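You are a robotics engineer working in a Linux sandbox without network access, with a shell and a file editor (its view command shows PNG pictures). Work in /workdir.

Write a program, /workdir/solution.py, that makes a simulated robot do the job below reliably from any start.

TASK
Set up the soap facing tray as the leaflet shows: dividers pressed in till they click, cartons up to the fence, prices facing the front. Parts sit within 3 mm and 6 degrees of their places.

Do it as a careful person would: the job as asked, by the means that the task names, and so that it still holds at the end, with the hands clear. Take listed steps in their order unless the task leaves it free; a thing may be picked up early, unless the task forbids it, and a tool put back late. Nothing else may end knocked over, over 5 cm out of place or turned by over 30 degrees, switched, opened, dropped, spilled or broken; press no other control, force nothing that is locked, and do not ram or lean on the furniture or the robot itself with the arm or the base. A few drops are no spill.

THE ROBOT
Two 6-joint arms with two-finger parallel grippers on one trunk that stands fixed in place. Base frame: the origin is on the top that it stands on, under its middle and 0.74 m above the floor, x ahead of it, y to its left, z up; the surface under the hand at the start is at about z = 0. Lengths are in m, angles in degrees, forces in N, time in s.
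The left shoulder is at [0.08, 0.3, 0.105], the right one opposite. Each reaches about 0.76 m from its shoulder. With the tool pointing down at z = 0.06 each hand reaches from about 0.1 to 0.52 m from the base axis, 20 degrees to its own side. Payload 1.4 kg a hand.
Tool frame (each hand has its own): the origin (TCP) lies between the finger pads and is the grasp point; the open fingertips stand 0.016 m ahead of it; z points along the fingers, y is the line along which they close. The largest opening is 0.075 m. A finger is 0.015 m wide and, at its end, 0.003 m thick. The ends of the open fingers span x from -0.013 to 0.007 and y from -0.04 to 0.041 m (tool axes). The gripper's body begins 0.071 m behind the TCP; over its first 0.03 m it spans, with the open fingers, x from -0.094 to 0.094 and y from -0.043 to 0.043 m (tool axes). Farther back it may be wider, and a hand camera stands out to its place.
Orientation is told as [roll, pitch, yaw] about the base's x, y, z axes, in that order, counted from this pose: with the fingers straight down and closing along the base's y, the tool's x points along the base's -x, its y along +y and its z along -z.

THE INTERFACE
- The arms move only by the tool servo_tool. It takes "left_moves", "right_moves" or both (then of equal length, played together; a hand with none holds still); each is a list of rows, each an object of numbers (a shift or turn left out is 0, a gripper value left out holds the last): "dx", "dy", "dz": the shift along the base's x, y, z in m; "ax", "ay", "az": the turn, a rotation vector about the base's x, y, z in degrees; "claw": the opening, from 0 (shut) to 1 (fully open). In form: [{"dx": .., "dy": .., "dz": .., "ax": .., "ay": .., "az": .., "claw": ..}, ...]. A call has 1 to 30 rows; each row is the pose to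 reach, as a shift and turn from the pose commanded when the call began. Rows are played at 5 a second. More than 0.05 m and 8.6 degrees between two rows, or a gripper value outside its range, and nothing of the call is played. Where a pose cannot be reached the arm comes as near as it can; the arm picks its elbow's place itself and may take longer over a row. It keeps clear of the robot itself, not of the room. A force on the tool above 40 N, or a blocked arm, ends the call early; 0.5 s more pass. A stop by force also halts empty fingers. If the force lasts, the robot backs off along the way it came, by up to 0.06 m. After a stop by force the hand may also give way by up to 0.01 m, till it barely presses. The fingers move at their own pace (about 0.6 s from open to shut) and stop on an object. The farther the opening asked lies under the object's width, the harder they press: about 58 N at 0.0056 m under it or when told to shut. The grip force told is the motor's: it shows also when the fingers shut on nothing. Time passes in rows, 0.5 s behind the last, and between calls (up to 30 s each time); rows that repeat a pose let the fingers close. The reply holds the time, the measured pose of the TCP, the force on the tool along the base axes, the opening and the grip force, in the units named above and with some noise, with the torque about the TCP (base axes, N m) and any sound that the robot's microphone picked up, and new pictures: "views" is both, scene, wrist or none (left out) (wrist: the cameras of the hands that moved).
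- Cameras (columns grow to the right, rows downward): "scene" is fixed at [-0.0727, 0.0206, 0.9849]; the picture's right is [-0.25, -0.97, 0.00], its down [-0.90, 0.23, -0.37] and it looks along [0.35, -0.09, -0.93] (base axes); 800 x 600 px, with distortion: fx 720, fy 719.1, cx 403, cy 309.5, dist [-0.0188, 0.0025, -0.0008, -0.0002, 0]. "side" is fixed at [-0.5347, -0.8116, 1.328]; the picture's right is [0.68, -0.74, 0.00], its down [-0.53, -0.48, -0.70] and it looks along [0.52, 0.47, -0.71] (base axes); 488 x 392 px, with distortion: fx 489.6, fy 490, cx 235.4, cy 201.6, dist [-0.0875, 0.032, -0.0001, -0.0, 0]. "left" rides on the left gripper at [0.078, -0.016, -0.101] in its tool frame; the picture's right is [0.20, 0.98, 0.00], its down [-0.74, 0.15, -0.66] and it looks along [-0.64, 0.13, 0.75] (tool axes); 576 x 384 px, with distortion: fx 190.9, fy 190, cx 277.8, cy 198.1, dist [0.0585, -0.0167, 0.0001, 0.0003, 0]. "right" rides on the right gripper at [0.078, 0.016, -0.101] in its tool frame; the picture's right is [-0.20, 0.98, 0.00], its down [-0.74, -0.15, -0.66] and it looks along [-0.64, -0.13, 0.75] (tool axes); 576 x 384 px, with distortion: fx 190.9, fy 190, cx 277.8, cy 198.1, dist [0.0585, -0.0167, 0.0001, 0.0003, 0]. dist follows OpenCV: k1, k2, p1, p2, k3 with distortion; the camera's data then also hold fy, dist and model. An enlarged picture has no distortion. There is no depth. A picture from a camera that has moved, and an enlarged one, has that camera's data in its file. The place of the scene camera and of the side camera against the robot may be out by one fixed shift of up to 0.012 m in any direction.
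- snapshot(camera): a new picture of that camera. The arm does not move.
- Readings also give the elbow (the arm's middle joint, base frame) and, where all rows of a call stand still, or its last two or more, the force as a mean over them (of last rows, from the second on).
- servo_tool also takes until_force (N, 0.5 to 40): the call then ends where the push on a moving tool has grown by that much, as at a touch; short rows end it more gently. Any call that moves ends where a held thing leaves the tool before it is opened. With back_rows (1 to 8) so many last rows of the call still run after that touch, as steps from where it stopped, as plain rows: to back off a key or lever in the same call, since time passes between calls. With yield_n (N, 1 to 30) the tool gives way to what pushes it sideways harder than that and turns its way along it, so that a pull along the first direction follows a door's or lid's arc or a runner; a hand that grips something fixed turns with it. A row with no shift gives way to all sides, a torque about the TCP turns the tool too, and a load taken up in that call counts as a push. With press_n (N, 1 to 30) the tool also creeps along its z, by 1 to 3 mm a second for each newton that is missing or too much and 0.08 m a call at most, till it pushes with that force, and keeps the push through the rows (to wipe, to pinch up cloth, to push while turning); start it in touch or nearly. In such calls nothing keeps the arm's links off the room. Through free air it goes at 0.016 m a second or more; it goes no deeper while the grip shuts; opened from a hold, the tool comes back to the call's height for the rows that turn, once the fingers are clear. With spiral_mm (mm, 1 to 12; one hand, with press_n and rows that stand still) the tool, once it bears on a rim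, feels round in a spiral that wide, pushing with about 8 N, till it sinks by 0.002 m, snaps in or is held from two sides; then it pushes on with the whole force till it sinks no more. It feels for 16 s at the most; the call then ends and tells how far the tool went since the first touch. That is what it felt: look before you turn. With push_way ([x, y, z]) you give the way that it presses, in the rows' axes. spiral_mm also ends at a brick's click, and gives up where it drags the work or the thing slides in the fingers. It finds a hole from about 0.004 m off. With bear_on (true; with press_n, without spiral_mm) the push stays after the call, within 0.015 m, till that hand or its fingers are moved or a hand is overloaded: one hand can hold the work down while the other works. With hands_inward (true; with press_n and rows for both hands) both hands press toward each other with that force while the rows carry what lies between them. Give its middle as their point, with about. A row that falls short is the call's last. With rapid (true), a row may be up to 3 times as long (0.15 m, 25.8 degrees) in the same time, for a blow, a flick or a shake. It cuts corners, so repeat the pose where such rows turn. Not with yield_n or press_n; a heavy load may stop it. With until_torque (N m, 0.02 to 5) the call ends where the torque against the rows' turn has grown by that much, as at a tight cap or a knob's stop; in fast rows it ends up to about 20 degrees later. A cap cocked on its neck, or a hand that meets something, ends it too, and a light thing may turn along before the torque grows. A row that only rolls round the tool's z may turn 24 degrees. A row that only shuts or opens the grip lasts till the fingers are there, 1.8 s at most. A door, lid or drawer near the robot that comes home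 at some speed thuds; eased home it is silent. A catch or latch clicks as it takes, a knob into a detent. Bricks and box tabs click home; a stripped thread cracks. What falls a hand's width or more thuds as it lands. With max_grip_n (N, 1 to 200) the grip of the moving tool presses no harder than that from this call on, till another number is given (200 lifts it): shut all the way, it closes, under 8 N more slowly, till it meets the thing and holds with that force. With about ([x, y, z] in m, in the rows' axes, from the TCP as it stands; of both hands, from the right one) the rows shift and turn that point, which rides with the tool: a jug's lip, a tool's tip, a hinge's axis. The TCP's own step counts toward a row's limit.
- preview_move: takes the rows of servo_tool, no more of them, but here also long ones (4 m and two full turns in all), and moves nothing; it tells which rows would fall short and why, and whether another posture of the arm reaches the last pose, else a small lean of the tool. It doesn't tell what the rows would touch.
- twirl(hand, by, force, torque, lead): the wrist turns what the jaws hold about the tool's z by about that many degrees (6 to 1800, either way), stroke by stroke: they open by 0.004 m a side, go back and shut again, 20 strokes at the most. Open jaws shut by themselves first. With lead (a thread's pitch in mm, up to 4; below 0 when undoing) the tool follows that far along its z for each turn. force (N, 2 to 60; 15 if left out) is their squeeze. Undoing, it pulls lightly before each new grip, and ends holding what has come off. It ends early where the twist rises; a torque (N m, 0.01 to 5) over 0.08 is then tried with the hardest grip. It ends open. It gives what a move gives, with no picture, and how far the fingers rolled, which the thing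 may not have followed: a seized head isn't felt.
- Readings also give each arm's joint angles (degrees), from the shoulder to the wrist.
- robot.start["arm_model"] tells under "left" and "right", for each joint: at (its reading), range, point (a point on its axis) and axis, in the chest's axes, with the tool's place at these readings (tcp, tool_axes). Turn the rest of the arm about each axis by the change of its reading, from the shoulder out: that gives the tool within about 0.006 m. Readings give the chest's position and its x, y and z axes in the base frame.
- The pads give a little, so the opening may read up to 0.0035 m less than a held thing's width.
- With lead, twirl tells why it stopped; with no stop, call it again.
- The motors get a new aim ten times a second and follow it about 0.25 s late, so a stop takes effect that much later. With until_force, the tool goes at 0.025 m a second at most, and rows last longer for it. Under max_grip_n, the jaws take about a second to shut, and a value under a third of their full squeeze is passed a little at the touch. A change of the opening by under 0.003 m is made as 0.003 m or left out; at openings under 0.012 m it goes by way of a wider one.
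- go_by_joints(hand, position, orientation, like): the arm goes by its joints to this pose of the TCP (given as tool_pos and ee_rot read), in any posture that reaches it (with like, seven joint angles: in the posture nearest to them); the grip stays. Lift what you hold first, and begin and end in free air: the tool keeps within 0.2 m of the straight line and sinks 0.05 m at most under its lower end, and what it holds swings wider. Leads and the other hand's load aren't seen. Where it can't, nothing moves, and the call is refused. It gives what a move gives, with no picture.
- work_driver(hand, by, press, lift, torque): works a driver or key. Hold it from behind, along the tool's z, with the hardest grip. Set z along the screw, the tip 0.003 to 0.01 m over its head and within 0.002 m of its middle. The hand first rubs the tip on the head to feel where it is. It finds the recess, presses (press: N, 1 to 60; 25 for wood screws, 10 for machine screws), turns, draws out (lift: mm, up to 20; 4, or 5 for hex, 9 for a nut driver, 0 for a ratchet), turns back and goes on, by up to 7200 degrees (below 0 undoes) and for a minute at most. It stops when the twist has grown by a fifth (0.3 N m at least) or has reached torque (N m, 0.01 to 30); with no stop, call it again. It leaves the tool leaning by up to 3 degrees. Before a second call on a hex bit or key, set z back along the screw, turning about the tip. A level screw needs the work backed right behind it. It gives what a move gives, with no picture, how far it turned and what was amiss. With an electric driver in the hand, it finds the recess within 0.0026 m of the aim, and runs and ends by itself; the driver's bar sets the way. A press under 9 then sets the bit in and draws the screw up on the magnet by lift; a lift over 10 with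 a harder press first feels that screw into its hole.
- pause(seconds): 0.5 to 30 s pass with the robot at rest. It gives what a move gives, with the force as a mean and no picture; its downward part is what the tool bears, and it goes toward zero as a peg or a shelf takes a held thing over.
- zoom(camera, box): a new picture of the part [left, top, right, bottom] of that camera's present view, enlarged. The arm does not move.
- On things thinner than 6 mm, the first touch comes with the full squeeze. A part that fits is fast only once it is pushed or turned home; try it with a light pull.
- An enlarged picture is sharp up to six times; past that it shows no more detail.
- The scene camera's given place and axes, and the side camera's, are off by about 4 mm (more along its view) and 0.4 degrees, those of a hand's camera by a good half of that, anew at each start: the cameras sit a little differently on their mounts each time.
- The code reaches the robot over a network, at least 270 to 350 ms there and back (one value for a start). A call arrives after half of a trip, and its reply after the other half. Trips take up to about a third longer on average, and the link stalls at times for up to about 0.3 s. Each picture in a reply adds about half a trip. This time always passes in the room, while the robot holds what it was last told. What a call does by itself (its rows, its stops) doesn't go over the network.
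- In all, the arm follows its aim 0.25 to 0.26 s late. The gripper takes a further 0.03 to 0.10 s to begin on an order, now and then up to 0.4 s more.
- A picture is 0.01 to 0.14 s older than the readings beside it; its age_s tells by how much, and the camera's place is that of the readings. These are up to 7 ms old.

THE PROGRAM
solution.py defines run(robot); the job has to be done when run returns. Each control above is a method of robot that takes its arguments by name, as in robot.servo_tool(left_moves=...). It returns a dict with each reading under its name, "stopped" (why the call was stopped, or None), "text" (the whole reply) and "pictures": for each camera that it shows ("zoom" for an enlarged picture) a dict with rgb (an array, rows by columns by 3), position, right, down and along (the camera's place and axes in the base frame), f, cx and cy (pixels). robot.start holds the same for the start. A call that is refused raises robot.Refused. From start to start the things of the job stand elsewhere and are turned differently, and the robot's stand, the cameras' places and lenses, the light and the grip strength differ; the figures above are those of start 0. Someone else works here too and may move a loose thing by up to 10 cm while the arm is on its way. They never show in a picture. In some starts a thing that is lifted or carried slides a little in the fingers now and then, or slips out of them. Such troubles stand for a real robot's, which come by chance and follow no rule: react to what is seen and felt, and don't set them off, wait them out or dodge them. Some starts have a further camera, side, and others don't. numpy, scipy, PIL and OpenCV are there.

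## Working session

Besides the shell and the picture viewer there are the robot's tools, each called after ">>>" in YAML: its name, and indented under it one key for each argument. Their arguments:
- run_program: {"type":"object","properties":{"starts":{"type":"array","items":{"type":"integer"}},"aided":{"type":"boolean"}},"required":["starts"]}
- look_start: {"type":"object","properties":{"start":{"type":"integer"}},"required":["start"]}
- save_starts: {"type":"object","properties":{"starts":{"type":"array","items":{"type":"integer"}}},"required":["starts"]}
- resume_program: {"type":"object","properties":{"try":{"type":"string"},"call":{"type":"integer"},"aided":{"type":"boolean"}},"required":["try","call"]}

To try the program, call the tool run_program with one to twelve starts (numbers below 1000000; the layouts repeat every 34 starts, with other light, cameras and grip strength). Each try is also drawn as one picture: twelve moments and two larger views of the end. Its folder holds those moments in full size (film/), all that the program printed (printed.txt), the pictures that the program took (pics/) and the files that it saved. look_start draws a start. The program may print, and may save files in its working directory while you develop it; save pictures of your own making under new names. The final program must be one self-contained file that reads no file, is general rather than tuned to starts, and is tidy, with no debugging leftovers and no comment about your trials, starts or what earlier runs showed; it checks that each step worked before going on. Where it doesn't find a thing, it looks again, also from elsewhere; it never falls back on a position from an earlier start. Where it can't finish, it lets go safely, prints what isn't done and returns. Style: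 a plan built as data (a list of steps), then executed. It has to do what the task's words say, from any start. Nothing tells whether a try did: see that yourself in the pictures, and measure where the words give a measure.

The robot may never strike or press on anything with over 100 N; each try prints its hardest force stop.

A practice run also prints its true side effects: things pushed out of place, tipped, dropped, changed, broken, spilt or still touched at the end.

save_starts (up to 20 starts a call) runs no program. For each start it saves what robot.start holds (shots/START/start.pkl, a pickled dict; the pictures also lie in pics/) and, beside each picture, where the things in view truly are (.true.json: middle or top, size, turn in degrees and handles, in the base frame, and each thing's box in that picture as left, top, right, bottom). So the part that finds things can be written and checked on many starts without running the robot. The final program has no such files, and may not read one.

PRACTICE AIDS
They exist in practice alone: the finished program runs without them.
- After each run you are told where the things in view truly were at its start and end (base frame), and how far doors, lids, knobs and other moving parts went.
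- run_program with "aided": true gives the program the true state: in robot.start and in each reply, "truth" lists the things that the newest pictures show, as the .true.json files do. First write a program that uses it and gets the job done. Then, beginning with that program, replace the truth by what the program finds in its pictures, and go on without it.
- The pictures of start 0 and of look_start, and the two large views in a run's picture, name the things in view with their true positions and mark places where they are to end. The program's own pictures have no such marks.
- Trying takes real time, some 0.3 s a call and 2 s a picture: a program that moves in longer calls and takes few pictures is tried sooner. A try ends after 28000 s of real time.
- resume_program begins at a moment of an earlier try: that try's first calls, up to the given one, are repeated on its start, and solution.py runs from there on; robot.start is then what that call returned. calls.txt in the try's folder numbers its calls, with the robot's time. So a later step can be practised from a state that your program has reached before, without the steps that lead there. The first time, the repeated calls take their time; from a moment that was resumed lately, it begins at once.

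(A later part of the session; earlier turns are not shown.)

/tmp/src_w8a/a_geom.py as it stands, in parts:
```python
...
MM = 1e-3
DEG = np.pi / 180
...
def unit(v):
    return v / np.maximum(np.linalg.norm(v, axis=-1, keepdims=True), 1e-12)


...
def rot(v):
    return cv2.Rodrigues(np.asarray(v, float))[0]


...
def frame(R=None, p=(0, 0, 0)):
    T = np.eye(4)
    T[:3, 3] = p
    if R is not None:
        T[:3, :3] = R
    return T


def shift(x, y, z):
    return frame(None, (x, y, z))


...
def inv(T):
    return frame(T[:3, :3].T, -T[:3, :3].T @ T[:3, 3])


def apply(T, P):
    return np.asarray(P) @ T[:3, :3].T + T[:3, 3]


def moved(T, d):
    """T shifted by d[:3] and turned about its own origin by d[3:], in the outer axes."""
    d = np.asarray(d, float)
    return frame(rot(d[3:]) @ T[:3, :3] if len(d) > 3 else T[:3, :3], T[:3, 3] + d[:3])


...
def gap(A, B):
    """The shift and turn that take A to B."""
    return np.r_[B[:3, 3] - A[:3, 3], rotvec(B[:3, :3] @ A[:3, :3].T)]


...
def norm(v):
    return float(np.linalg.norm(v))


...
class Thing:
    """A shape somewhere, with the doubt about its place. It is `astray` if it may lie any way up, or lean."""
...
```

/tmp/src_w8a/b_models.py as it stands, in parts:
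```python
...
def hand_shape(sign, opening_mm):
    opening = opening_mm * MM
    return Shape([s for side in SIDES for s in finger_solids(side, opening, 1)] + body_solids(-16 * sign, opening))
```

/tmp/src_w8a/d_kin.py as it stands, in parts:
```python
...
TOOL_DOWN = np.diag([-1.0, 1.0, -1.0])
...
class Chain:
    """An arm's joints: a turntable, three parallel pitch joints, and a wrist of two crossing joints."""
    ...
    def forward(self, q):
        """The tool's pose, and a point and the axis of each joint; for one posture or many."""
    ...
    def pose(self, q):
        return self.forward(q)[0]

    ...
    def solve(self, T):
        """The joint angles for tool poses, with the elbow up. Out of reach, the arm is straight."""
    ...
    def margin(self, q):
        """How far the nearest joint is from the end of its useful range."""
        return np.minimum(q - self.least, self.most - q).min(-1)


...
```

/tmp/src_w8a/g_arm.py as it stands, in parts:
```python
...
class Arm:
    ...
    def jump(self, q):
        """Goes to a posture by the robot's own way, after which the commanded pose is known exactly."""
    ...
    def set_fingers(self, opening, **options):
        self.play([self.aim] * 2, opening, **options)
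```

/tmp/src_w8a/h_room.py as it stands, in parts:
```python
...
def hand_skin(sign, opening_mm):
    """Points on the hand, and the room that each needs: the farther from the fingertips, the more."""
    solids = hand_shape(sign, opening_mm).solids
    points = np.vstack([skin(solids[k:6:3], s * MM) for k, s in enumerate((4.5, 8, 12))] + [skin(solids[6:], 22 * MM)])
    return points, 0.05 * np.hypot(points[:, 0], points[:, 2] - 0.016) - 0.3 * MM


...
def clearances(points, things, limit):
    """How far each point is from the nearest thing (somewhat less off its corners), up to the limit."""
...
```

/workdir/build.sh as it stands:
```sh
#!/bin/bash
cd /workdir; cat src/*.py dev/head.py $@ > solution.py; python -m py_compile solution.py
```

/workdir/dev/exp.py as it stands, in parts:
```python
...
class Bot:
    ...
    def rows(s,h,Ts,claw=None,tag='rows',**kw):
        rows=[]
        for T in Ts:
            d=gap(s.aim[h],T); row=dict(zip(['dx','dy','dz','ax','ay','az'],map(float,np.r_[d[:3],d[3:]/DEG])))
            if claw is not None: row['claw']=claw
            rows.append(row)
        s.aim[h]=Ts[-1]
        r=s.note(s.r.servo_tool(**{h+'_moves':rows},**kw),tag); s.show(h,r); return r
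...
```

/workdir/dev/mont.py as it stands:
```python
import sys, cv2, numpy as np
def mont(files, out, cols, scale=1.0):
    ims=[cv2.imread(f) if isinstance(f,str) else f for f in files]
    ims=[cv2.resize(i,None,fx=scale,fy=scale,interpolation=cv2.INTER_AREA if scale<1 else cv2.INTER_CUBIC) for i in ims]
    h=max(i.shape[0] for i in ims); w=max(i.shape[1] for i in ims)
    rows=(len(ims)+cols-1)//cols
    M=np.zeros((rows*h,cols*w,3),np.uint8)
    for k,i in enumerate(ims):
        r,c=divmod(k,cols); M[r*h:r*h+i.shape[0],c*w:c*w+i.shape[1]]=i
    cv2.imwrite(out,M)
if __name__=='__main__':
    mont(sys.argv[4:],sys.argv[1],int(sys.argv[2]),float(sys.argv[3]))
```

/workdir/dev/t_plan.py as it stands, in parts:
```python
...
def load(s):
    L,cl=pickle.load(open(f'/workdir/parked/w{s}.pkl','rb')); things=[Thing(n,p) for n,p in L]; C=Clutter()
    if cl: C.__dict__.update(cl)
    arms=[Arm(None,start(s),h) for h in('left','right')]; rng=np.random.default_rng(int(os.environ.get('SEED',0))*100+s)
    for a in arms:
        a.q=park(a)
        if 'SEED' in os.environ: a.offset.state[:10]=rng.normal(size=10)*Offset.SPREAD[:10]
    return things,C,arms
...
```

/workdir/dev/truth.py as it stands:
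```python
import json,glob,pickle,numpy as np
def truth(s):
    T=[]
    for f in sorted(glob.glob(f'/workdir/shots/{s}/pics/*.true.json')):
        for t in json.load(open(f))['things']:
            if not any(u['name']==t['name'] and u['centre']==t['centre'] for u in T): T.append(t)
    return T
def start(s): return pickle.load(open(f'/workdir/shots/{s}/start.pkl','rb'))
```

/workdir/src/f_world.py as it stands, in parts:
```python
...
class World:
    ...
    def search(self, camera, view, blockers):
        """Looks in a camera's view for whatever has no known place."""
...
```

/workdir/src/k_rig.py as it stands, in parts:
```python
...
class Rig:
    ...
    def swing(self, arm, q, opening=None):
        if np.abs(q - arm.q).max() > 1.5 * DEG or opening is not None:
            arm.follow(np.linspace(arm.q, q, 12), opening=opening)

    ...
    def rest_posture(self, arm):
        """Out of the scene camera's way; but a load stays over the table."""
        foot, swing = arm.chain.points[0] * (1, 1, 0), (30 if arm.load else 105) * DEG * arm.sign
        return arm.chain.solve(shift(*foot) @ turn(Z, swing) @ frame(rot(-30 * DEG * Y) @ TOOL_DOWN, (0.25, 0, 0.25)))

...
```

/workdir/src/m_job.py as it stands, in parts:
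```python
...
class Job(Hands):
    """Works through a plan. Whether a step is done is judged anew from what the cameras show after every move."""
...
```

```bash
cd /workdir && cat > /tmp/e.py <<'E'
def run(robot):
    J=Job(robot); rng=np.random.default_rng(1); out=[]
    for a in J.arms: a.jump(a.chain.solve(moved(a.pose, (-0.04, 0, 0.09, 0, -25 * DEG, 0))))
    for arm in J.arms:
      other=J.other(arm); J.swing(other,J.rest_posture(other))
      for mode,calls,opening in ((('own',70,.075),('own',40,.02),('trunk',25,.075),('far',25,.075)) if arm.sign<0 else (('own',30,.075),)):
        N=60000; ang=rng.uniform(-110,110,N)*DEG; r=rng.uniform(.03,.22,N)
        c={'own':(.06,.3*arm.sign,0),'trunk':(0,0,0),'far':(.06,-.3*arm.sign,0)}[mode]
        P=np.tile(np.eye(4),(N,1,1)); P[:,:3,3]=np.c_[r*np.cos(ang),r*np.sin(ang),rng.uniform(0.005,.2,N)]+c
        d=rng.uniform(0,2*np.pi,N); tilt=np.sqrt(rng.uniform(0,1,N))*56*DEG
        P[:,:3,:3]=Rotation.from_rotvec(np.c_[np.cos(d),np.sin(d),0*d]*tilt[:,None]).as_matrix()@Rotation.from_rotvec(np.outer(rng.uniform(-np.pi,np.pi,N),Z)).as_matrix()@TOOL_DOWN
        q=arm.chain.solve(P); ok=(arm.chain.margin(q)>2*DEG)&(np.abs(arm.chain.pose(q)-P).max((1,2))<.003); q=q[ok]
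        home=arm.chain.solve(shift(.25,arm.sign*(.3 if mode=='own' else .05),.16)@frame(TOOL_DOWN))
        arm.jump(home); arm.set_fingers(opening); arm.jump(home)
        for k in range(calls):
            goal=q[rng.integers(len(q))]; path=list(np.linspace(home,goal,7)[1:])
            while len(path)<22:
                dist=np.linalg.norm((q-path[-1])*(1,2,2,1,1,.6),axis=1); path.append(q[rng.choice(np.argsort(dist)[3:25])])
            origin=arm.chain.pose(home); rows=[]
            for T in arm.chain.pose(np.array(path)):
                dd=gap(origin,T); rows.append(dict(zip(("dx","dy","dz","ax","ay","az"),np.r_[dd[:3],dd[3:]/DEG].tolist())))
            try: text=robot.preview_move(**{f'{arm.side}_moves':rows})['text']
            except robot.Refused as e: text='REFUSED '+str(e)
            out.append((arm.side,mode,opening,np.array(path),text,other.q))
            if k<2: print(mode,text[:1200])
        _pk.dump(out,open('previews.pkl','wb'))
      arm.jump(arm.chain.solve(shift(.3,arm.sign*.3,.2)@frame(rot(-25*DEG*Y)@TOOL_DOWN)))
    _pk.dump(dict(robot.start),open('start.pkl','wb'))
E
./build.sh /tmp/e.py
```

```text
(no output)
```

>>> run_program:
  starts: [0]
  aided: true

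```text
start 0: the program ran to its end; ended at 102 s after 211 calls; force stops 0; side effects: none; picture: runs/020_start0/film.png
truly, at the start (base frame, m): facing tray base middle [0.383, -0.022, 0.016], turned -91.0 degrees; pull sled middle [0.429, 0.36, 0.027], turned -77.0 degrees; pull sled middle [0.397, 0.243, 0.027], turned -88.0 degrees; pull sled middle [0.356, 0.18, 0.027], turned 91.0 degrees; front fence middle [0.5, -0.031, 0.023], turned -99.0 degrees; pink price ticket middle [0.212, 0.026, 0.005], turned -92.0 degrees; pink soap carton middle [0.244, -0.172, 0.036], turned -153.0 degrees; pink soap carton middle [0.528, -0.235, 0.036], turned -23.0 degrees; green price ticket middle [0.184, -0.068, 0.005], turned 47.0 degrees; green soap carton middle [0.398, -0.339, 0.036], turned -81.0 degrees; green soap carton middle [0.347, -0.214, 0.036], turned 16.0 degrees; yellow price ticket middle [0.173, 0.12, 0.005], turned 104.0 degrees; yellow soap carton middle [0.245, -0.304, 0.036], turned 74.0 degrees; yellow soap carton middle [0.443, -0.232, 0.036], turned -61.0 degrees; lane divider middle [0.223, 0.325, 0.033], turned -96.0 degrees; lane divider middle [0.219, 0.286, 0.033], turned -96.0 degrees
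truly, at the end (base frame, m): facing tray base middle [0.383, -0.022, 0.016], turned -91.0 degrees; pull sled middle [0.429, 0.36, 0.027], turned -77.0 degrees; pull sled middle [0.397, 0.243, 0.027], turned -88.0 degrees; pull sled middle [0.356, 0.18, 0.027], turned 91.0 degrees; front fence middle [0.5, -0.031, 0.023], turned -99.0 degrees; pink price ticket middle [0.212, 0.026, 0.005], turned -92.0 degrees; pink soap carton middle [0.244, -0.172, 0.036], turned -153.0 degrees; pink soap carton middle [0.528, -0.235, 0.036], turned -23.0 degrees; green price ticket middle [0.184, -0.068, 0.005], turned 47.0 degrees; green soap carton middle [0.398, -0.339, 0.036], turned -81.0 degrees; green soap carton middle [0.347, -0.214, 0.036], turned 16.0 degrees; yellow price ticket middle [0.173, 0.12, 0.005], turned 104.0 degrees; yellow soap carton middle [0.245, -0.304, 0.036], turned 74.0 degrees; yellow soap carton middle [0.443, -0.232, 0.036], turned -61.0 degrees; lane divider middle [0.223, 0.325, 0.033], turned -96.0 degrees; lane divider middle [0.219, 0.286, 0.033], turned -96.0 degrees
own left hand would fall short: row 7, 8, 9, 10, 11, 12, 13, 14, 15 (row 7: the arm would meet the robot's body; short by 0.039 m and 20.0 degrees; another posture of the arm reaches the last pose)
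own left hand would fall short: row 4, 5, 6, 7, 8, 9, 10, 11, 12, 13, 14, 15, 16, 17, 18, 19, 20, 21, 22 (row 4: the arm would meet the robot's body; short by 0.009 m and 6.0 degrees; no clear posture reaches the last pose from here; it does with the tool turned by [20.0, 21.0, -9.0] degrees about the base axes)
own right hand would fall short: row 8, 9, 10, 11, 12, 13, 14, 15, 16, 17, 18, 19, 20, 21, 22 (row 8: the arm would meet the robot's body; short by 0.074 m and 39.0 degrees; another posture of the arm reaches the last pose)
own right hand would fall short: row 15 (row 15: the arm would meet the robot's body; short by 0.005 m and 1.0 degrees; another posture of the arm reaches the last pose)
own REFUSED row 16 goes too far
own right hand would fall short: row 5, 6, 7, 8, 9, 10, 11, 12, 13, 14, 15, 16, 17, 18, 19, 20, 21, 22 (row 5: the arm would meet the robot's body; short by 0.016 m and 6.0 degrees; no clear posture reaches the last pose from here; it does with the tool turned by [-9.0, 28.0, -7.0] degrees about the base axes)
trunk right hand would fall short: row 16, 17, 18, 19, 20, 21, 22 (row 16: the arm would meet the robot's body; short by 0.051 m and 8.0 degrees; no clear posture reaches the last pose from here)
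trunk right hand would fall short: row 7, 8, 9, 10, 11, 12, 19, 21 (row 7: the arm would meet the robot's body; short by 0.058 m and 285.0 degrees; another posture of the arm reaches the last pose)
far right hand would fall short: row 6, 14, 15, 16, 17, 18 (row 6: the arm would meet the other arm; short by 0.007 m and 2.0 degrees; another posture of the arm reaches the last pose)
far right hand would fall short: row 16, 17, 21, 22 (row 16: the arm would meet the robot's body; short by 0.111 m and 21.0 degrees; another posture of the arm reaches the last pose)
```

```bash
cd /workdir/dev && export OMP_NUM_THREADS=1 && cat > t_self.py <<'E'
from lib import *
import re
D=pickle.load(open('/workdir/runs/020_start0/previews.pkl','rb')); S=pickle.load(open('/workdir/runs/020_start0/start.pkl','rb'))
CH={s:Chain(S,s) for s in('left','right')}
data=[]
for side,mode,op,path,text,oq in D:
    if text.startswith('REF'): continue
    m=re.search(r'short: row ([\d, ]+) \(row \d+: (.*?); short by ([\d.]+) m and ([\d.]+)',text)
    bad=[int(v)-1 for v in m[1].split(',')] if m else []
    for k,q in enumerate(path):
        if k not in bad: data.append((side,mode,op,q,0,'',0,oq))
        elif k==bad[0]: data.append((side,mode,op,q,1,m[2],float(m[3]),oq))
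        elif k-1 not in bad: data.append((side,mode,op,q,1,'?',-1,oq))
def seg(P,a,b):
    t=np.clip((P-a)@(b-a)/((b-a)@(b-a)),0,1); return np.linalg.norm(P-a-t[:,None]*(b-a),axis=1)
if __name__=='__main__':
  print(Counter((d[1],d[4],d[5]) for d in data))
  for mode in('own','trunk'):
    rows=[]
    for side,mo,op,q,bad,why,short,oq in data:
        if mo!=mode or 'joint' in why: continue
        c=CH[side]; T,J,_=c.forward(q); sg=1 if side=='left' else -1
        pts=hand_skin(sg,round(op/MM))[0]; P=apply(T,pts); foot=J[0]*(1,1,0)
        a=seg(P,foot,foot+.11*Z) if mode=='own' else seg(P,0*Z,.6*Z); b=seg(P,J[1],J[2])
        rows.append((bad,a.min(),b.min(),short,*pts[a.argmin()],*P[a.argmin()]-(foot if mode=='own' else 0),*pts[b.argmin()]))
    R=np.array(rows); 
    for name,col in(('foot',1),('upper',2)):
        print(mode,name,'ok  ',np.round(np.percentile(R[R[:,0]==0,col],[0,1,3,10,25])*1000),'bad',np.round(np.percentile(R[R[:,0]==1,col],[25,50,75,90,95,100])*1000),(R[:,0]==0).sum(),R[:,0].sum())
    B=R[(R[:,0]==1)&(R[:,3]>=0)&(R[:,3]<.012)]; print(np.round(B[np.argsort(-B[:,1])][:32,1:]*1000).astype(int))
E
python t_self.py
```

```text
Counter({('own', 0, ''): 1537, ('trunk', 0, ''): 228, ('far', 0, ''): 226, ('own', 1, "the arm would meet the robot's body"): 116, ('own', 1, '?'): 70, ('trunk', 1, "the arm would meet the robot's body"): 21, ('far', 1, '?'): 20, ('trunk', 1, '?'): 17, ('far', 1, 'the arm would meet the other arm'): 14, ('far', 1, "the arm would meet the robot's body"): 5, ('own', 1, "the arm can't take that pose from this posture"): 1, ('own', 1, 'joint 4 at its end (1 is at the shoulder)'): 1, ('own', 1, 'joint 6 at its end (1 is at the shoulder)'): 1, ('far', 1, 'joint 6 at its end (1 is at the shoulder)'): 1, ('far', 1, "the arm can't take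 that pose from this posture"): 1})
own foot ok   [45. 56. 63. 75. 91.] bad [ 38.  52.  66.  87. 108. 162.] 1537 187.0
own upper ok   [24. 39. 44. 53. 68.] bad [ 22.  34.  44.  69.  81. 135.] 1537 187.0
[[ 109   97    9    6   13   16   30  105   51   -3   50  -52]
 [  88   68    7    7   50  -52    6  -88  109    7   50  -52]
 [  88   34    3   95   -6  -88    5  -43  186   95    1  -88]
 [  80   62    7  -46  -44 -152   59   53  124  -46  -44 -152]
 [  71   26    6   95   -1  -88   31    0  173   95   -1  -88]
 [  70   26    3    6   40   16   67   21   81   95    1  -88]
 [  66   51    8    8   70  -50   59  -29   88    7   70  -68]
 [  65   20   10    6  -38   16   65   -6   37   95   33  -88]
 [  65   45    5   95   33  -95   65   -2  107   95   33  -95]
 [  60   42    6   95   33  -95   56  -23  115   95   33  -95]
 [  58   43    8    7  -50  -63   20   53  121  -13  -50  -63]
 [  58   44    7  -46   44 -152   11   52  134  -46   44 -132]
 [  58   39    5    8   70  -50   22   49  131    8   70  -50]
 [  57   42   11    6   40   16   -7   57   80    6   45   -8]
 [  57   40    6   -3   70  -52    1  -55  126  -15   70  -50]
 [  55   39    9  -95   70  -52   -3   55   91  -85   70  -63]
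 [  53   37    5  -85  -70  -86   13  -49  126  -85  -70  -63]
 [  51   40    8   69  -33  -88  -19   21  153   69  -33  -88]
 [  51   37    7  -24   50  -52   25  -44   96  -44   50  -86]
 [  51   37    9  -24   50  -52   25  -44   96  -44   50  -86]
 [  49   34    3   -3   50  -52   44   20  105  -24   50  -52]
 [  48   36    7    7  -70  -63   22  -38  131    7  -70  -52]
 [  47   29    7  -85   70  -63   47   -1  116  -95   70  -66]
 [  47   34    6  -18  -70  -90   42   17  122  -18  -70  -90]
 [  43   31    9   95  -33  -88   18  -13  146   95  -33  -88]
 [  35   37    9  -95   70  -50   32  -13   64  -95   70  -66]]
trunk foot ok   [ 0.  1.  4. 15. 34.] bad [  5.  11.  35. 110. 120. 133.] 228 38.0
trunk upper ok   [ 55.  67.  74. 111. 141.] bad [123. 200. 218. 237. 242. 252.] 228 38.0
[[ 115   93    9    7   70  -52   90  -72   80   95   -1 -124]
 [  26  236   10    7  -70  -90   23   11  178  -15  -31 -215]
 [  11  147    4    1   70  -90   11    1  100   95   33 -124]
 [   6  198    7   95    6 -110    6   -2  290  -82  -70  -90]
 [   6  122    5  -68   27 -215   -4   -4  244   95   33 -124]
 [   4  135   10    7   70  -90    0    4  126   95   -1 -124]
 [   1  114   11  -85   70  -63   -1    0   98   95   33 -124]]
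```

```bash
cd /workdir/dev && export OMP_NUM_THREADS=1 && cat > t_dbg.py <<'E'
from t_self import *
own=[d for d in data if d[1]=='own' and 'joint' not in d[5] and "can't" not in d[5]]
extra=[('right',np.array(v)*DEG,o) for v,o in (([-19.6,-16.4,130.9,75.4,93.1,-7.4],.068),([82.4,-7.2,139.3,71.4,107.3,-33.2],.045))]
HS=np.array([.02,.05,.08,.11]); TS=np.array([.1,.25,.4,.55,.7,.85])
def feats(side,q,op,exact):
    c=CH[side]; T,J,A=c.forward(q); sg=1 if side=='left' else -1
    pts=np.vstack([J[0]*(1,1,0)+HS[:,None]*Z,J[1]+TS[:,None]*(J[2]-J[1]),J[1]+np.outer([-.02,0,.02],A[1])]); L=apply(inv(T),pts)
    if exact: return np.linalg.norm(L[:,None]-hand_skin(sg,op)[0],axis=2).min(1)
    return clearances(L,[Thing('h',np.eye(4),hand_shape(sg,op))],.15)
y=np.array([d[4] for d in own]); w=np.array([1 if not d[4] else 8 if d[6]>=0 else 2 for d in own])
for exact in(0,1):
  for fixed in(0,60):
    F=np.array([feats(d[0],d[3],fixed or round(d[2]/MM),exact) for d in own])
    r=np.full(F.shape[1],.03)
    loss=lambda r:(w*np.log1p(np.exp(np.where(y,1,-1)*(F-r).min(1).clip(-.02,.02)/.003))).sum()
    for it in range(5):
        for k in range(len(r)):
            c=np.arange(0,.09,.002); r[k]=c[np.argmin([loss(np.r_[r[:k],v,r[k+1:]]) for v in c])]
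    m=(F-r).min(1); first=np.array([d[6]>=0 for d in own])&(y==1)
    print(exact,fixed,np.round(r*1000),round(loss(r)),'ok rejected',(m[y==0]<0).sum(),(m[y==0]<-.005).sum(),'first bad accepted',(m[first]>0).sum(),(m[first]>.005).sum(),first.sum(),'extra',[round((feats(s,q,fixed or round(o/MM),exact)-r).min()*1000) for s,q,o in extra])
E
python t_dbg.py;  awk '$1>=551 && $1<=559' ../runs/019_start7/texts.txt | sed -E 's/\| left_[^|]*//g; s/right_//g; s/\| (torque|elbow|chest|right joints|stops so)[^|]*//g' | cut -c1-420
```

```text
0 0 [80. 56. 48.  0. 34. 34.  0.  0.  0. 74.  0.  0. 28.] 1011 ok rejected 150 75 first bad accepted 14 12 116 extra [-11, 5]
0 60 [78.  0. 46. 36. 36. 32. 40.  0.  0. 78. 32. 24. 26.] 1092 ok rejected 155 74 first bad accepted 16 13 116 extra [-9, 0]
1 0 [ 0. 88. 72. 54. 40. 40.  0.  0.  0.  0.  0.  0.  0.] 1034 ok rejected 89 52 first bad accepted 16 15 116 extra [-8, -5]
1 60 [ 0. 88.  0. 58. 42. 40.  0.  0.  0.  0.  0.  0.  0.] 1042 ok rejected 92 58 first bad accepted 17 13 116 extra [-8, -12]
551 servo_tool {'moves': 2} time_s: 1123.3 | tool_pos: [0.164, -0.345, 0.0953] | ee_rot: [-0.4, 1.9, 77.8] | contact_force: [1.7, -1.1, 2.3] | gripper_width: 0.0407 | grip_force: 0.1 | joint angles: [1.8, -36.8, 0.0, 136.6, 80.3, 92.0, -76.1] 
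552 servo_tool {'moves': 7} time_s: 1125.7 | tool_pos: [0.1617, -0.3468, 0.0689] | ee_rot: [-0.3, 2.2, 78.1] | contact_force: [1.8, -0.3, 2.1] | gripper_width: 0.0407 | grip_force: 0.0 | joint angles: [1.4, -37.5, 0.0, 142.8, 74.9, 92.2, -76.8] 
553 servo_tool {'moves': 2} time_s: 1126.9 | tool_pos: [0.1604, -0.346, 0.0672] | ee_rot: [1.0, 2.4, 77.7] | contact_force: [-2.1, 0.9, -0.8] | gripper_width: 0.0407 | grip_force: 0.0 | joint angles: [1.7, -36.2, 0.0, 142.9, 74.9, 92.1, -75.9] 
554 servo_tool {'moves': 5} time_s: 1128.8 | tool_pos: [0.1622, -0.3458, 0.0669] | ee_rot: [0.6, 2.4, 78.2] | contact_force: [0.8, -1.1, 0.7] | gripper_width: 0.0407 | grip_force: 0.1 | joint angles: [1.9, -36.2, 0.0, 142.8, 74.5, 92.2, -76.3] 
555 servo_tool {'moves': 2, 'max_grip_n': 22} time_s: 1130.8 | tool_pos: [0.1634, -0.3461, 0.0669] | ee_rot: [0.4, 2.3, 78.1] | contact_force: [0.7, 0.2, 0.4] | mean force: [0.2, 0.52, -0.13] | gripper_width: 0.03 | grip_force: 21.0 | joint angles: [1.7, -36.1, 0.0, 142.8, 74.2, 92.2, -76.4] 
556 servo_tool {'moves': 7} time_s: 1133.2 | tool_pos: [0.1625, -0.3472, 0.0953] | ee_rot: [1.1, 2.5, 78.4] | contact_force: [-2.4, 1.4, -1.2] | gripper_width: 0.0181 | grip_force: 0.0 | joint angles: [1.1, -35.7, 0.0, 136.3, 81.0, 92.2, -77.2] | stopped in row 7 (right hand): the held thing left the tool; the commanded pose is now the measured one
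557 servo_tool {'moves': 1} time_s: 1134.2 | tool_pos: [0.1623, -0.3477, 0.0951] | ee_rot: [1.2, 2.5, 78.5] | contact_force: [-0.4, -0.2, 0.1] | gripper_width: 0.0 | grip_force: 28.3 | joint angles: [0.9, -35.6, 0.0, 136.3, 81.0, 92.2, -77.5] 
558 servo_tool {'moves': 2, 'max_grip_n': 200} time_s: 1135.7 | tool_pos: [0.1624, -0.3476, 0.0951] | ee_rot: [1.2, 2.5, 78.5] | contact_force: [0.2, 0.6, 0.0] | mean force: [0.36, 0.44, 0.16] | gripper_width: 0.04 | grip_force: 0.1 | joint angles: [1.0, -35.6, 0.0, 136.3, 81.0, 92.2, -77.5] 
559 servo_tool {'moves': 6} time_s: 1137.8 | tool_pos: [0.1618, -0.3493, 0.1132] | ee_rot: [1.7, 2.6, 78.9] | contact_force: [-1.4, 2.6, -2.3] | gripper_width: 0.04 | grip_force: 0.0 | joint angles: [0.2, -34.9, 0.0, 131.9, 85.2, 92.2, -78.6] 
```

```bash
cd /workdir/dev && export OMP_NUM_THREADS=1 && cat > t_dbg.py <<'E'
from t_self import *
own=[d for d in data if d[1]=='own' and 'joint' not in d[5] and "can't" not in d[5] and d[6]>=0]
extra=[('right',np.array(v)*DEG,o) for v,o in (([-19.6,-16.4,130.9,75.4,93.1,-7.4],.068),([82.4,-7.2,139.3,71.4,107.3,-33.2],.045))]
def feats(side,q,op):
    c=CH[side]; T,J,A=c.forward(q); sg=1 if side=='left' else -1; P=apply(T,hand_skin(sg,op)[0]); f=J[0]*(1,1,0)
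    low=P[P[:,2]<.03]-f
    return seg(P,f,f+.06*Z).min(),seg(P,f+.06*Z,f+.11*Z).min(),seg(P,J[1],J[2]).min(),seg(P,J[2],J[3]-.06*unit(J[3]-J[2])).min(),P[:,2].min()
y=np.array([d[4] for d in own]); F=np.array([feats(d[0],d[3],round(d[2]/MM)) for d in own])*1000
print([np.round(np.array(feats(s,q,round(o/MM)))*1000) for s,q,o in extra])
for R in((55,55,38),(60,58,40),(65,58,40),(70,60,42),(75,62,45)):
    m=(F[:,:3]-R).min(1); print(R,'ok rejected',(m[y==0]<0).sum(),'bad accepted',(m[y==1]>0).sum(),(m[y==1]>10).sum(),y.sum())
m=(F[:,:3]-(60,58,40)).min(1)
for k in np.flatnonzero((y==1)&(m>0)): 
    d=own[k]; T=CH[d[0]].pose(d[3]); print(d[0][0],d[2],np.round(F[k]).astype(int),d[6],np.round(d[3]/DEG).astype(int),np.round((T[:3,3]-CH[d[0]].points[0]*(1,1,0))*1000).astype(int))
print(np.percentile(F[y==0],[0,.5,2,5],axis=0).round())
E
python t_dbg.py
```

```text
[array([98., 80., 31., 32., 65.]), array([80., 68., 49., 36., 38.])]
(55, 55, 38) ok rejected 24 bad accepted 36 24 116
(60, 58, 40) ok rejected 43 bad accepted 31 20 116
(65, 58, 40) ok rejected 47 bad accepted 30 20 116
(70, 60, 42) ok rejected 65 bad accepted 25 18 116
(75, 62, 45) ok rejected 92 bad accepted 22 15 116
l 0.075 [81 63 41 36 45] 0.023 [ 73 -25 138  73  98  21] [ 32 -83  67]
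l 0.075 [ 71  66  51  40 -29] 0.008 [ 66   1 143  66 122  69] [ 83 -53  10]
l 0.075 [66 61 44 40 25] 0.033 [-62 -10 143  65 112 -37] [-31 124  46]
l 0.075 [ 99  79  61  31 111] 0.013 [-108  -24  134   80   59   70] [ 79 146 128]
l 0.075 [75 84 79 40  7] 0.015 [ 58   7 133  69  83  27] [  22 -110   29]
l 0.075 [82 80 62 61 19] 0.007 [-41 -38 162  40 142 -73] [-12 197  84]
l 0.075 [82 77 58 25 25] 0.015 [  47   -9  133   82   65 -109] [  58 -112   53]
r 0.075 [77 65 45 52  8] 0.005 [ -1 -14 139  50 111  -2] [167 -66  39]
r 0.075 [62 60 41 25 32] 0.029 [ 61  -9 133  84  68 -78] [24 92 68]
r 0.075 [ 67  77  71  38 -16] 0.037 [-96  16 132  70  82  37] [  38 -103   19]
r 0.075 [117 118  97  31 -11] 0.026 [106  13 124  78 119  90] [ -1 157  26]
r 0.075 [156 154 135  44  -5] 0.042 [ 87   3 127  62  97  98] [ -9 217  19]
r 0.075 [98 90 74 38 -7] 0.032 [-58  -6 138  66 118  58] [  25 -123   28]
r 0.075 [90 86 70 37 31] 0.027 [ 73 -16 136  69  99  39] [ 33 111  55]
r 0.075 [93 82 65 36 42] 0.041 [ 67 -13 132  75  89  68] [ 12 136  67]
r 0.075 [80 68 50 32 22] 0.038 [-47 -11 134  77  67 -81] [ 98 -68  54]
r 0.075 [117 118  97  31 -11] 0.026 [106  13 124  78 119  90] [ -1 157  26]
r 0.075 [83 82 49 33 22] 0.027 [-97   2 133  81  67 -48] [ 24 -88  61]
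r 0.075 [98 99 52 30 36] 0.017 [ 67  11 125  77  88   7] [ 33 109  54]
r 0.075 [114 109  96  68 -13] 0.012 [101 -23 150  30  90 -45] [-10 214  14]
r 0.075 [82 84 70 31  0] 0.03 [ 71   1 131  78  79 -95] [ 50 114  35]
r 0.075 [68 62 48 39 20] 0.023 [ 92   0 141  70 123 -23] [100  86  61]
r 0.075 [166 162 131  28  60] 0.015 [102   7 111  79  94 -54] [  5 207  85]
r 0.075 [ 94  98  85  33 -17] 0.014 [-50  26 123  77 104 -30] [  32 -133   32]
r 0.02 [94 86 69 42 16] 0.016 [105  -4 135  63 121  40] [ 24 150  38]
r 0.02 [78 60 42 53 22] 0.006 [ -7 -16 140  50 109 -10] [157 -82  42]
r 0.02 [109 109  97  22  35] 0.009 [ 84   8 124  85  81 -83] [ 31 125  56]
r 0.02 [165 130  79  31 120] 0.033 [114  -2 112  84 128  21] [ 12 191 141]
r 0.02 [94 91 68 36 41] 0.036 [ 79 -12 134  72  92  26] [  8 109  60]
r 0.02 [101  88  68  36  30] 0.007 [-83 -11 136  70  92 -46] [ -22 -118   49]
r 0.02 [77 58 43 37 47] 0.008 [ 27 -37 146  70  74  53] [ 41 110  66]
[[ 55.  45.  24.  22. -33.]
 [ 64.  54.  34.  24. -24.]
 [ 75.  60.  41.  25. -12.]
 [ 85.  67.  47.  26.  -3.]]
```

```bash
cd /workdir/dev && export OMP_NUM_THREADS=1 && cat > t_dbg.py <<'E'
from t_self import *
own=[d for d in data if d[1]=='own' and 'joint' not in d[5] and "can't" not in d[5] and d[6]>=0 and CH[d[0]].pose(d[3])[0,3]>.115]
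extra=[('right',np.array(v)*DEG,o) for v,o in (([-19.6,-16.4,130.9,75.4,93.1,-7.4],.068),([82.4,-7.2,139.3,71.4,107.3,-33.2],.045),([1.9,-36.2,142.8,74.5,92.2,-76.3],.04))]
def feats(side,q,op,mode):
    c=CH[side]; T,J,A=c.forward(q); sg=1 if side=='left' else -1
    pts=[np.linspace(J[1]*(1,1,0),J[1],4),np.linspace(J[1],J[2],7)[1:]]
    if mode: return [clearances(apply(inv(T),p),[Thing('h',np.eye(4),hand_shape(sg,op))],.15).min() for p in pts]
    P=apply(T,hand_skin(sg,op)[0]); return seg(P,J[1]*(1,1,0),J[1]).min(),seg(P,J[1],J[2]).min()
y=np.array([d[4] for d in own])
for mode,fixed in((0,0),(1,0),(1,55)):
  F=np.array([feats(d[0],d[3],fixed or round(d[2]/MM),mode) for d in own])*1000
  print(mode,fixed,[np.round(np.array(feats(s,q,fixed or round(o/MM),mode))*1000) for s,q,o in extra],(y==0).sum())
  for R in((35,30),(40,34),(45,36),(50,38),(55,40),(60,44)):
    m=(F-R).min(1); print('  ',R,'ok rejected',(m[y==0]<0).sum(),'bad accepted',(m[y==1]>0).sum(),(m[y==1]>10).sum(),y.sum())
E
python t_dbg.py
```

```text
0 0 [array([78., 31.]), array([49., 49.]), array([40., 40.])] 1233
   (35, 30) ok rejected 4 bad accepted 16 4 58
   (40, 34) ok rejected 10 bad accepted 11 4 58
   (45, 36) ok rejected 24 bad accepted 5 2 58
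   (50, 38) ok rejected 53 bad accepted 5 1 58
   (55, 40) ok rejected 84 bad accepted 2 0 58
   (60, 44) ok rejected 123 bad accepted 1 0 58
1 0 [array([73., 33.]), array([38., 46.]), array([37., 35.])] 1233
   (35, 30) ok rejected 29 bad accepted 8 2 58
   (40, 34) ok rejected 70 bad accepted 5 0 58
   (45, 36) ok rejected 127 bad accepted 2 0 58
   (50, 38) ok rejected 183 bad accepted 1 0 58
   (55, 40) ok rejected 248 bad accepted 1 0 58
   (60, 44) ok rejected 330 bad accepted 0 0 58
1 55 [array([73., 33.]), array([35., 46.]), array([30., 29.])] 1233
   (35, 30) ok rejected 30 bad accepted 10 2 58
   (40, 34) ok rejected 65 bad accepted 7 2 58
   (45, 36) ok rejected 118 bad accepted 2 2 58
   (50, 38) ok rejected 163 bad accepted 2 1 58
   (55, 40) ok rejected 221 bad accepted 2 0 58
   (60, 44) ok rejected 302 bad accepted 1 0 58
```

```bash
cd /workdir; grep -h "flips .* carton" runs/019_start7/trace.txt runs/017*/trace.txt | cut -c1-60 | awk '{printf "%s; ", $0} END{print ""}' | sed 's/   flips//g; s/ carton//g'; sed -n '/^def carton/,/^def /p; /^SHAPES/,/^$/p' src/b_models.py; python dev/mont.py v/a.png 2 1 runs/019_start7/looks/0567.jpg runs/019_start7/looks/0568.jpg runs/019_start7/looks/0574.jpg runs/019_start7/looks/0576.jpg
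```

```text
[565]  pink [1.02 0.74]; [565]  pink [0.38 0.25]; [565]  pink [0.36 0.46]; [565]  pink [0.58 0.9 ]; [565]  pink [0.3  0.31]; [565]  pink [0.33 0.31]; [565]  pink [0.43 0.53]; [565]  pink [0.48 0.59]; [567]  pink [0.62 0.66]; [486]  green [0.41 0.48]; [486]  green [0.95 0.68]; [486]  green [0.64 0.47]; [486]  green [0.7  0.53]; [486]  green [0.52 0.39]; [486]  green [0.68 0.93]; [486]  green [0.66 0.68]; [486]  green [0.28 0.31]; [224]  yellow [0.52 0.52]; [224]  yellow [0.63 0.57]; [224]  yellow [0.49 0.6 ]; [224]  yellow [0.49 0.48]; [224]  yellow [0.39 0.41]; [224]  yellow [0.6  0.71]; [224]  yellow [0.47 0.56]; [224]  yellow [0.65 0.53]; [227]  yellow [0.66 0.65]; [228]  yellow [0.87 0.67]; [230]  yellow [0.96 0.61]; 
def carton_shape(paint):
    """A box with a white band and a wave on its broad faces, and a bar code low on its narrow ones."""
    def band(z0, z1, ink):
        return box(-24.9, 24.9, -15.05, 15.05, z0, z1, ink, ink != "unknown")

    return Shape([box(-25, 25, -15, 15, -36, 36, paint), band(-10, 14.4, "label"), band(-21.6, -19, "label"), band(-19, -14, "unknown"),
                  box(-25.05, 25.05, -12.8, 12.8, -21, -17.3, "label"), box(-25.05, 25.05, -14, 14, -34.5, -21, "unknown", False)])


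def leaflet_shape():
SHAPES = {
    "tray": tray_shape(), "leaflet": leaflet_shape(),
    "rack": Shape([box(-80, 80, -55, 55, 0, 10, "wood")]
                  + [box(x + s * 3, x + s * 9.5, -43, 43, 10, 24, "wood") for x in RACK_SLOTS for s in SIDES]),
    "stand": Shape([box(-70, 70, -20, 20, 0, 10, "wood")] + [box(-58, 58, s * 3.5, s * 9.8, 10, 18, "wood") for s in SIDES]),
    "rail": Shape([box(-114.6, 114.6, -19.9, 19.9, 0, 10, "wood"), box(-110, 110, -2, 2, 10, 30, "wood")]),
    "divider": Shape([prism(rounded(46, -23, 23, 14), 0, -2, 2, "white")]),
    "fence": Shape([box(-120, 120, -2, 2, -12.5, 12.5, "red")]),
    "sled": Shape([box(-13, 13, -57, 57, -27, -24, "blue"), box(-13, 13, -57, -54, -24, -16.7, "blue"),
                   box(-13, 13, 52, 57, -24, -19.3, "blue"), prism(rounded(21, -19.3, 27, 7), 1, 52, 57, "blue")]),
    **{f"{paint} ticket": ticket_shape(paint) for paint in LANES},
    **{f"{paint} carton": carton_shape(paint) for paint in LANES}}
```

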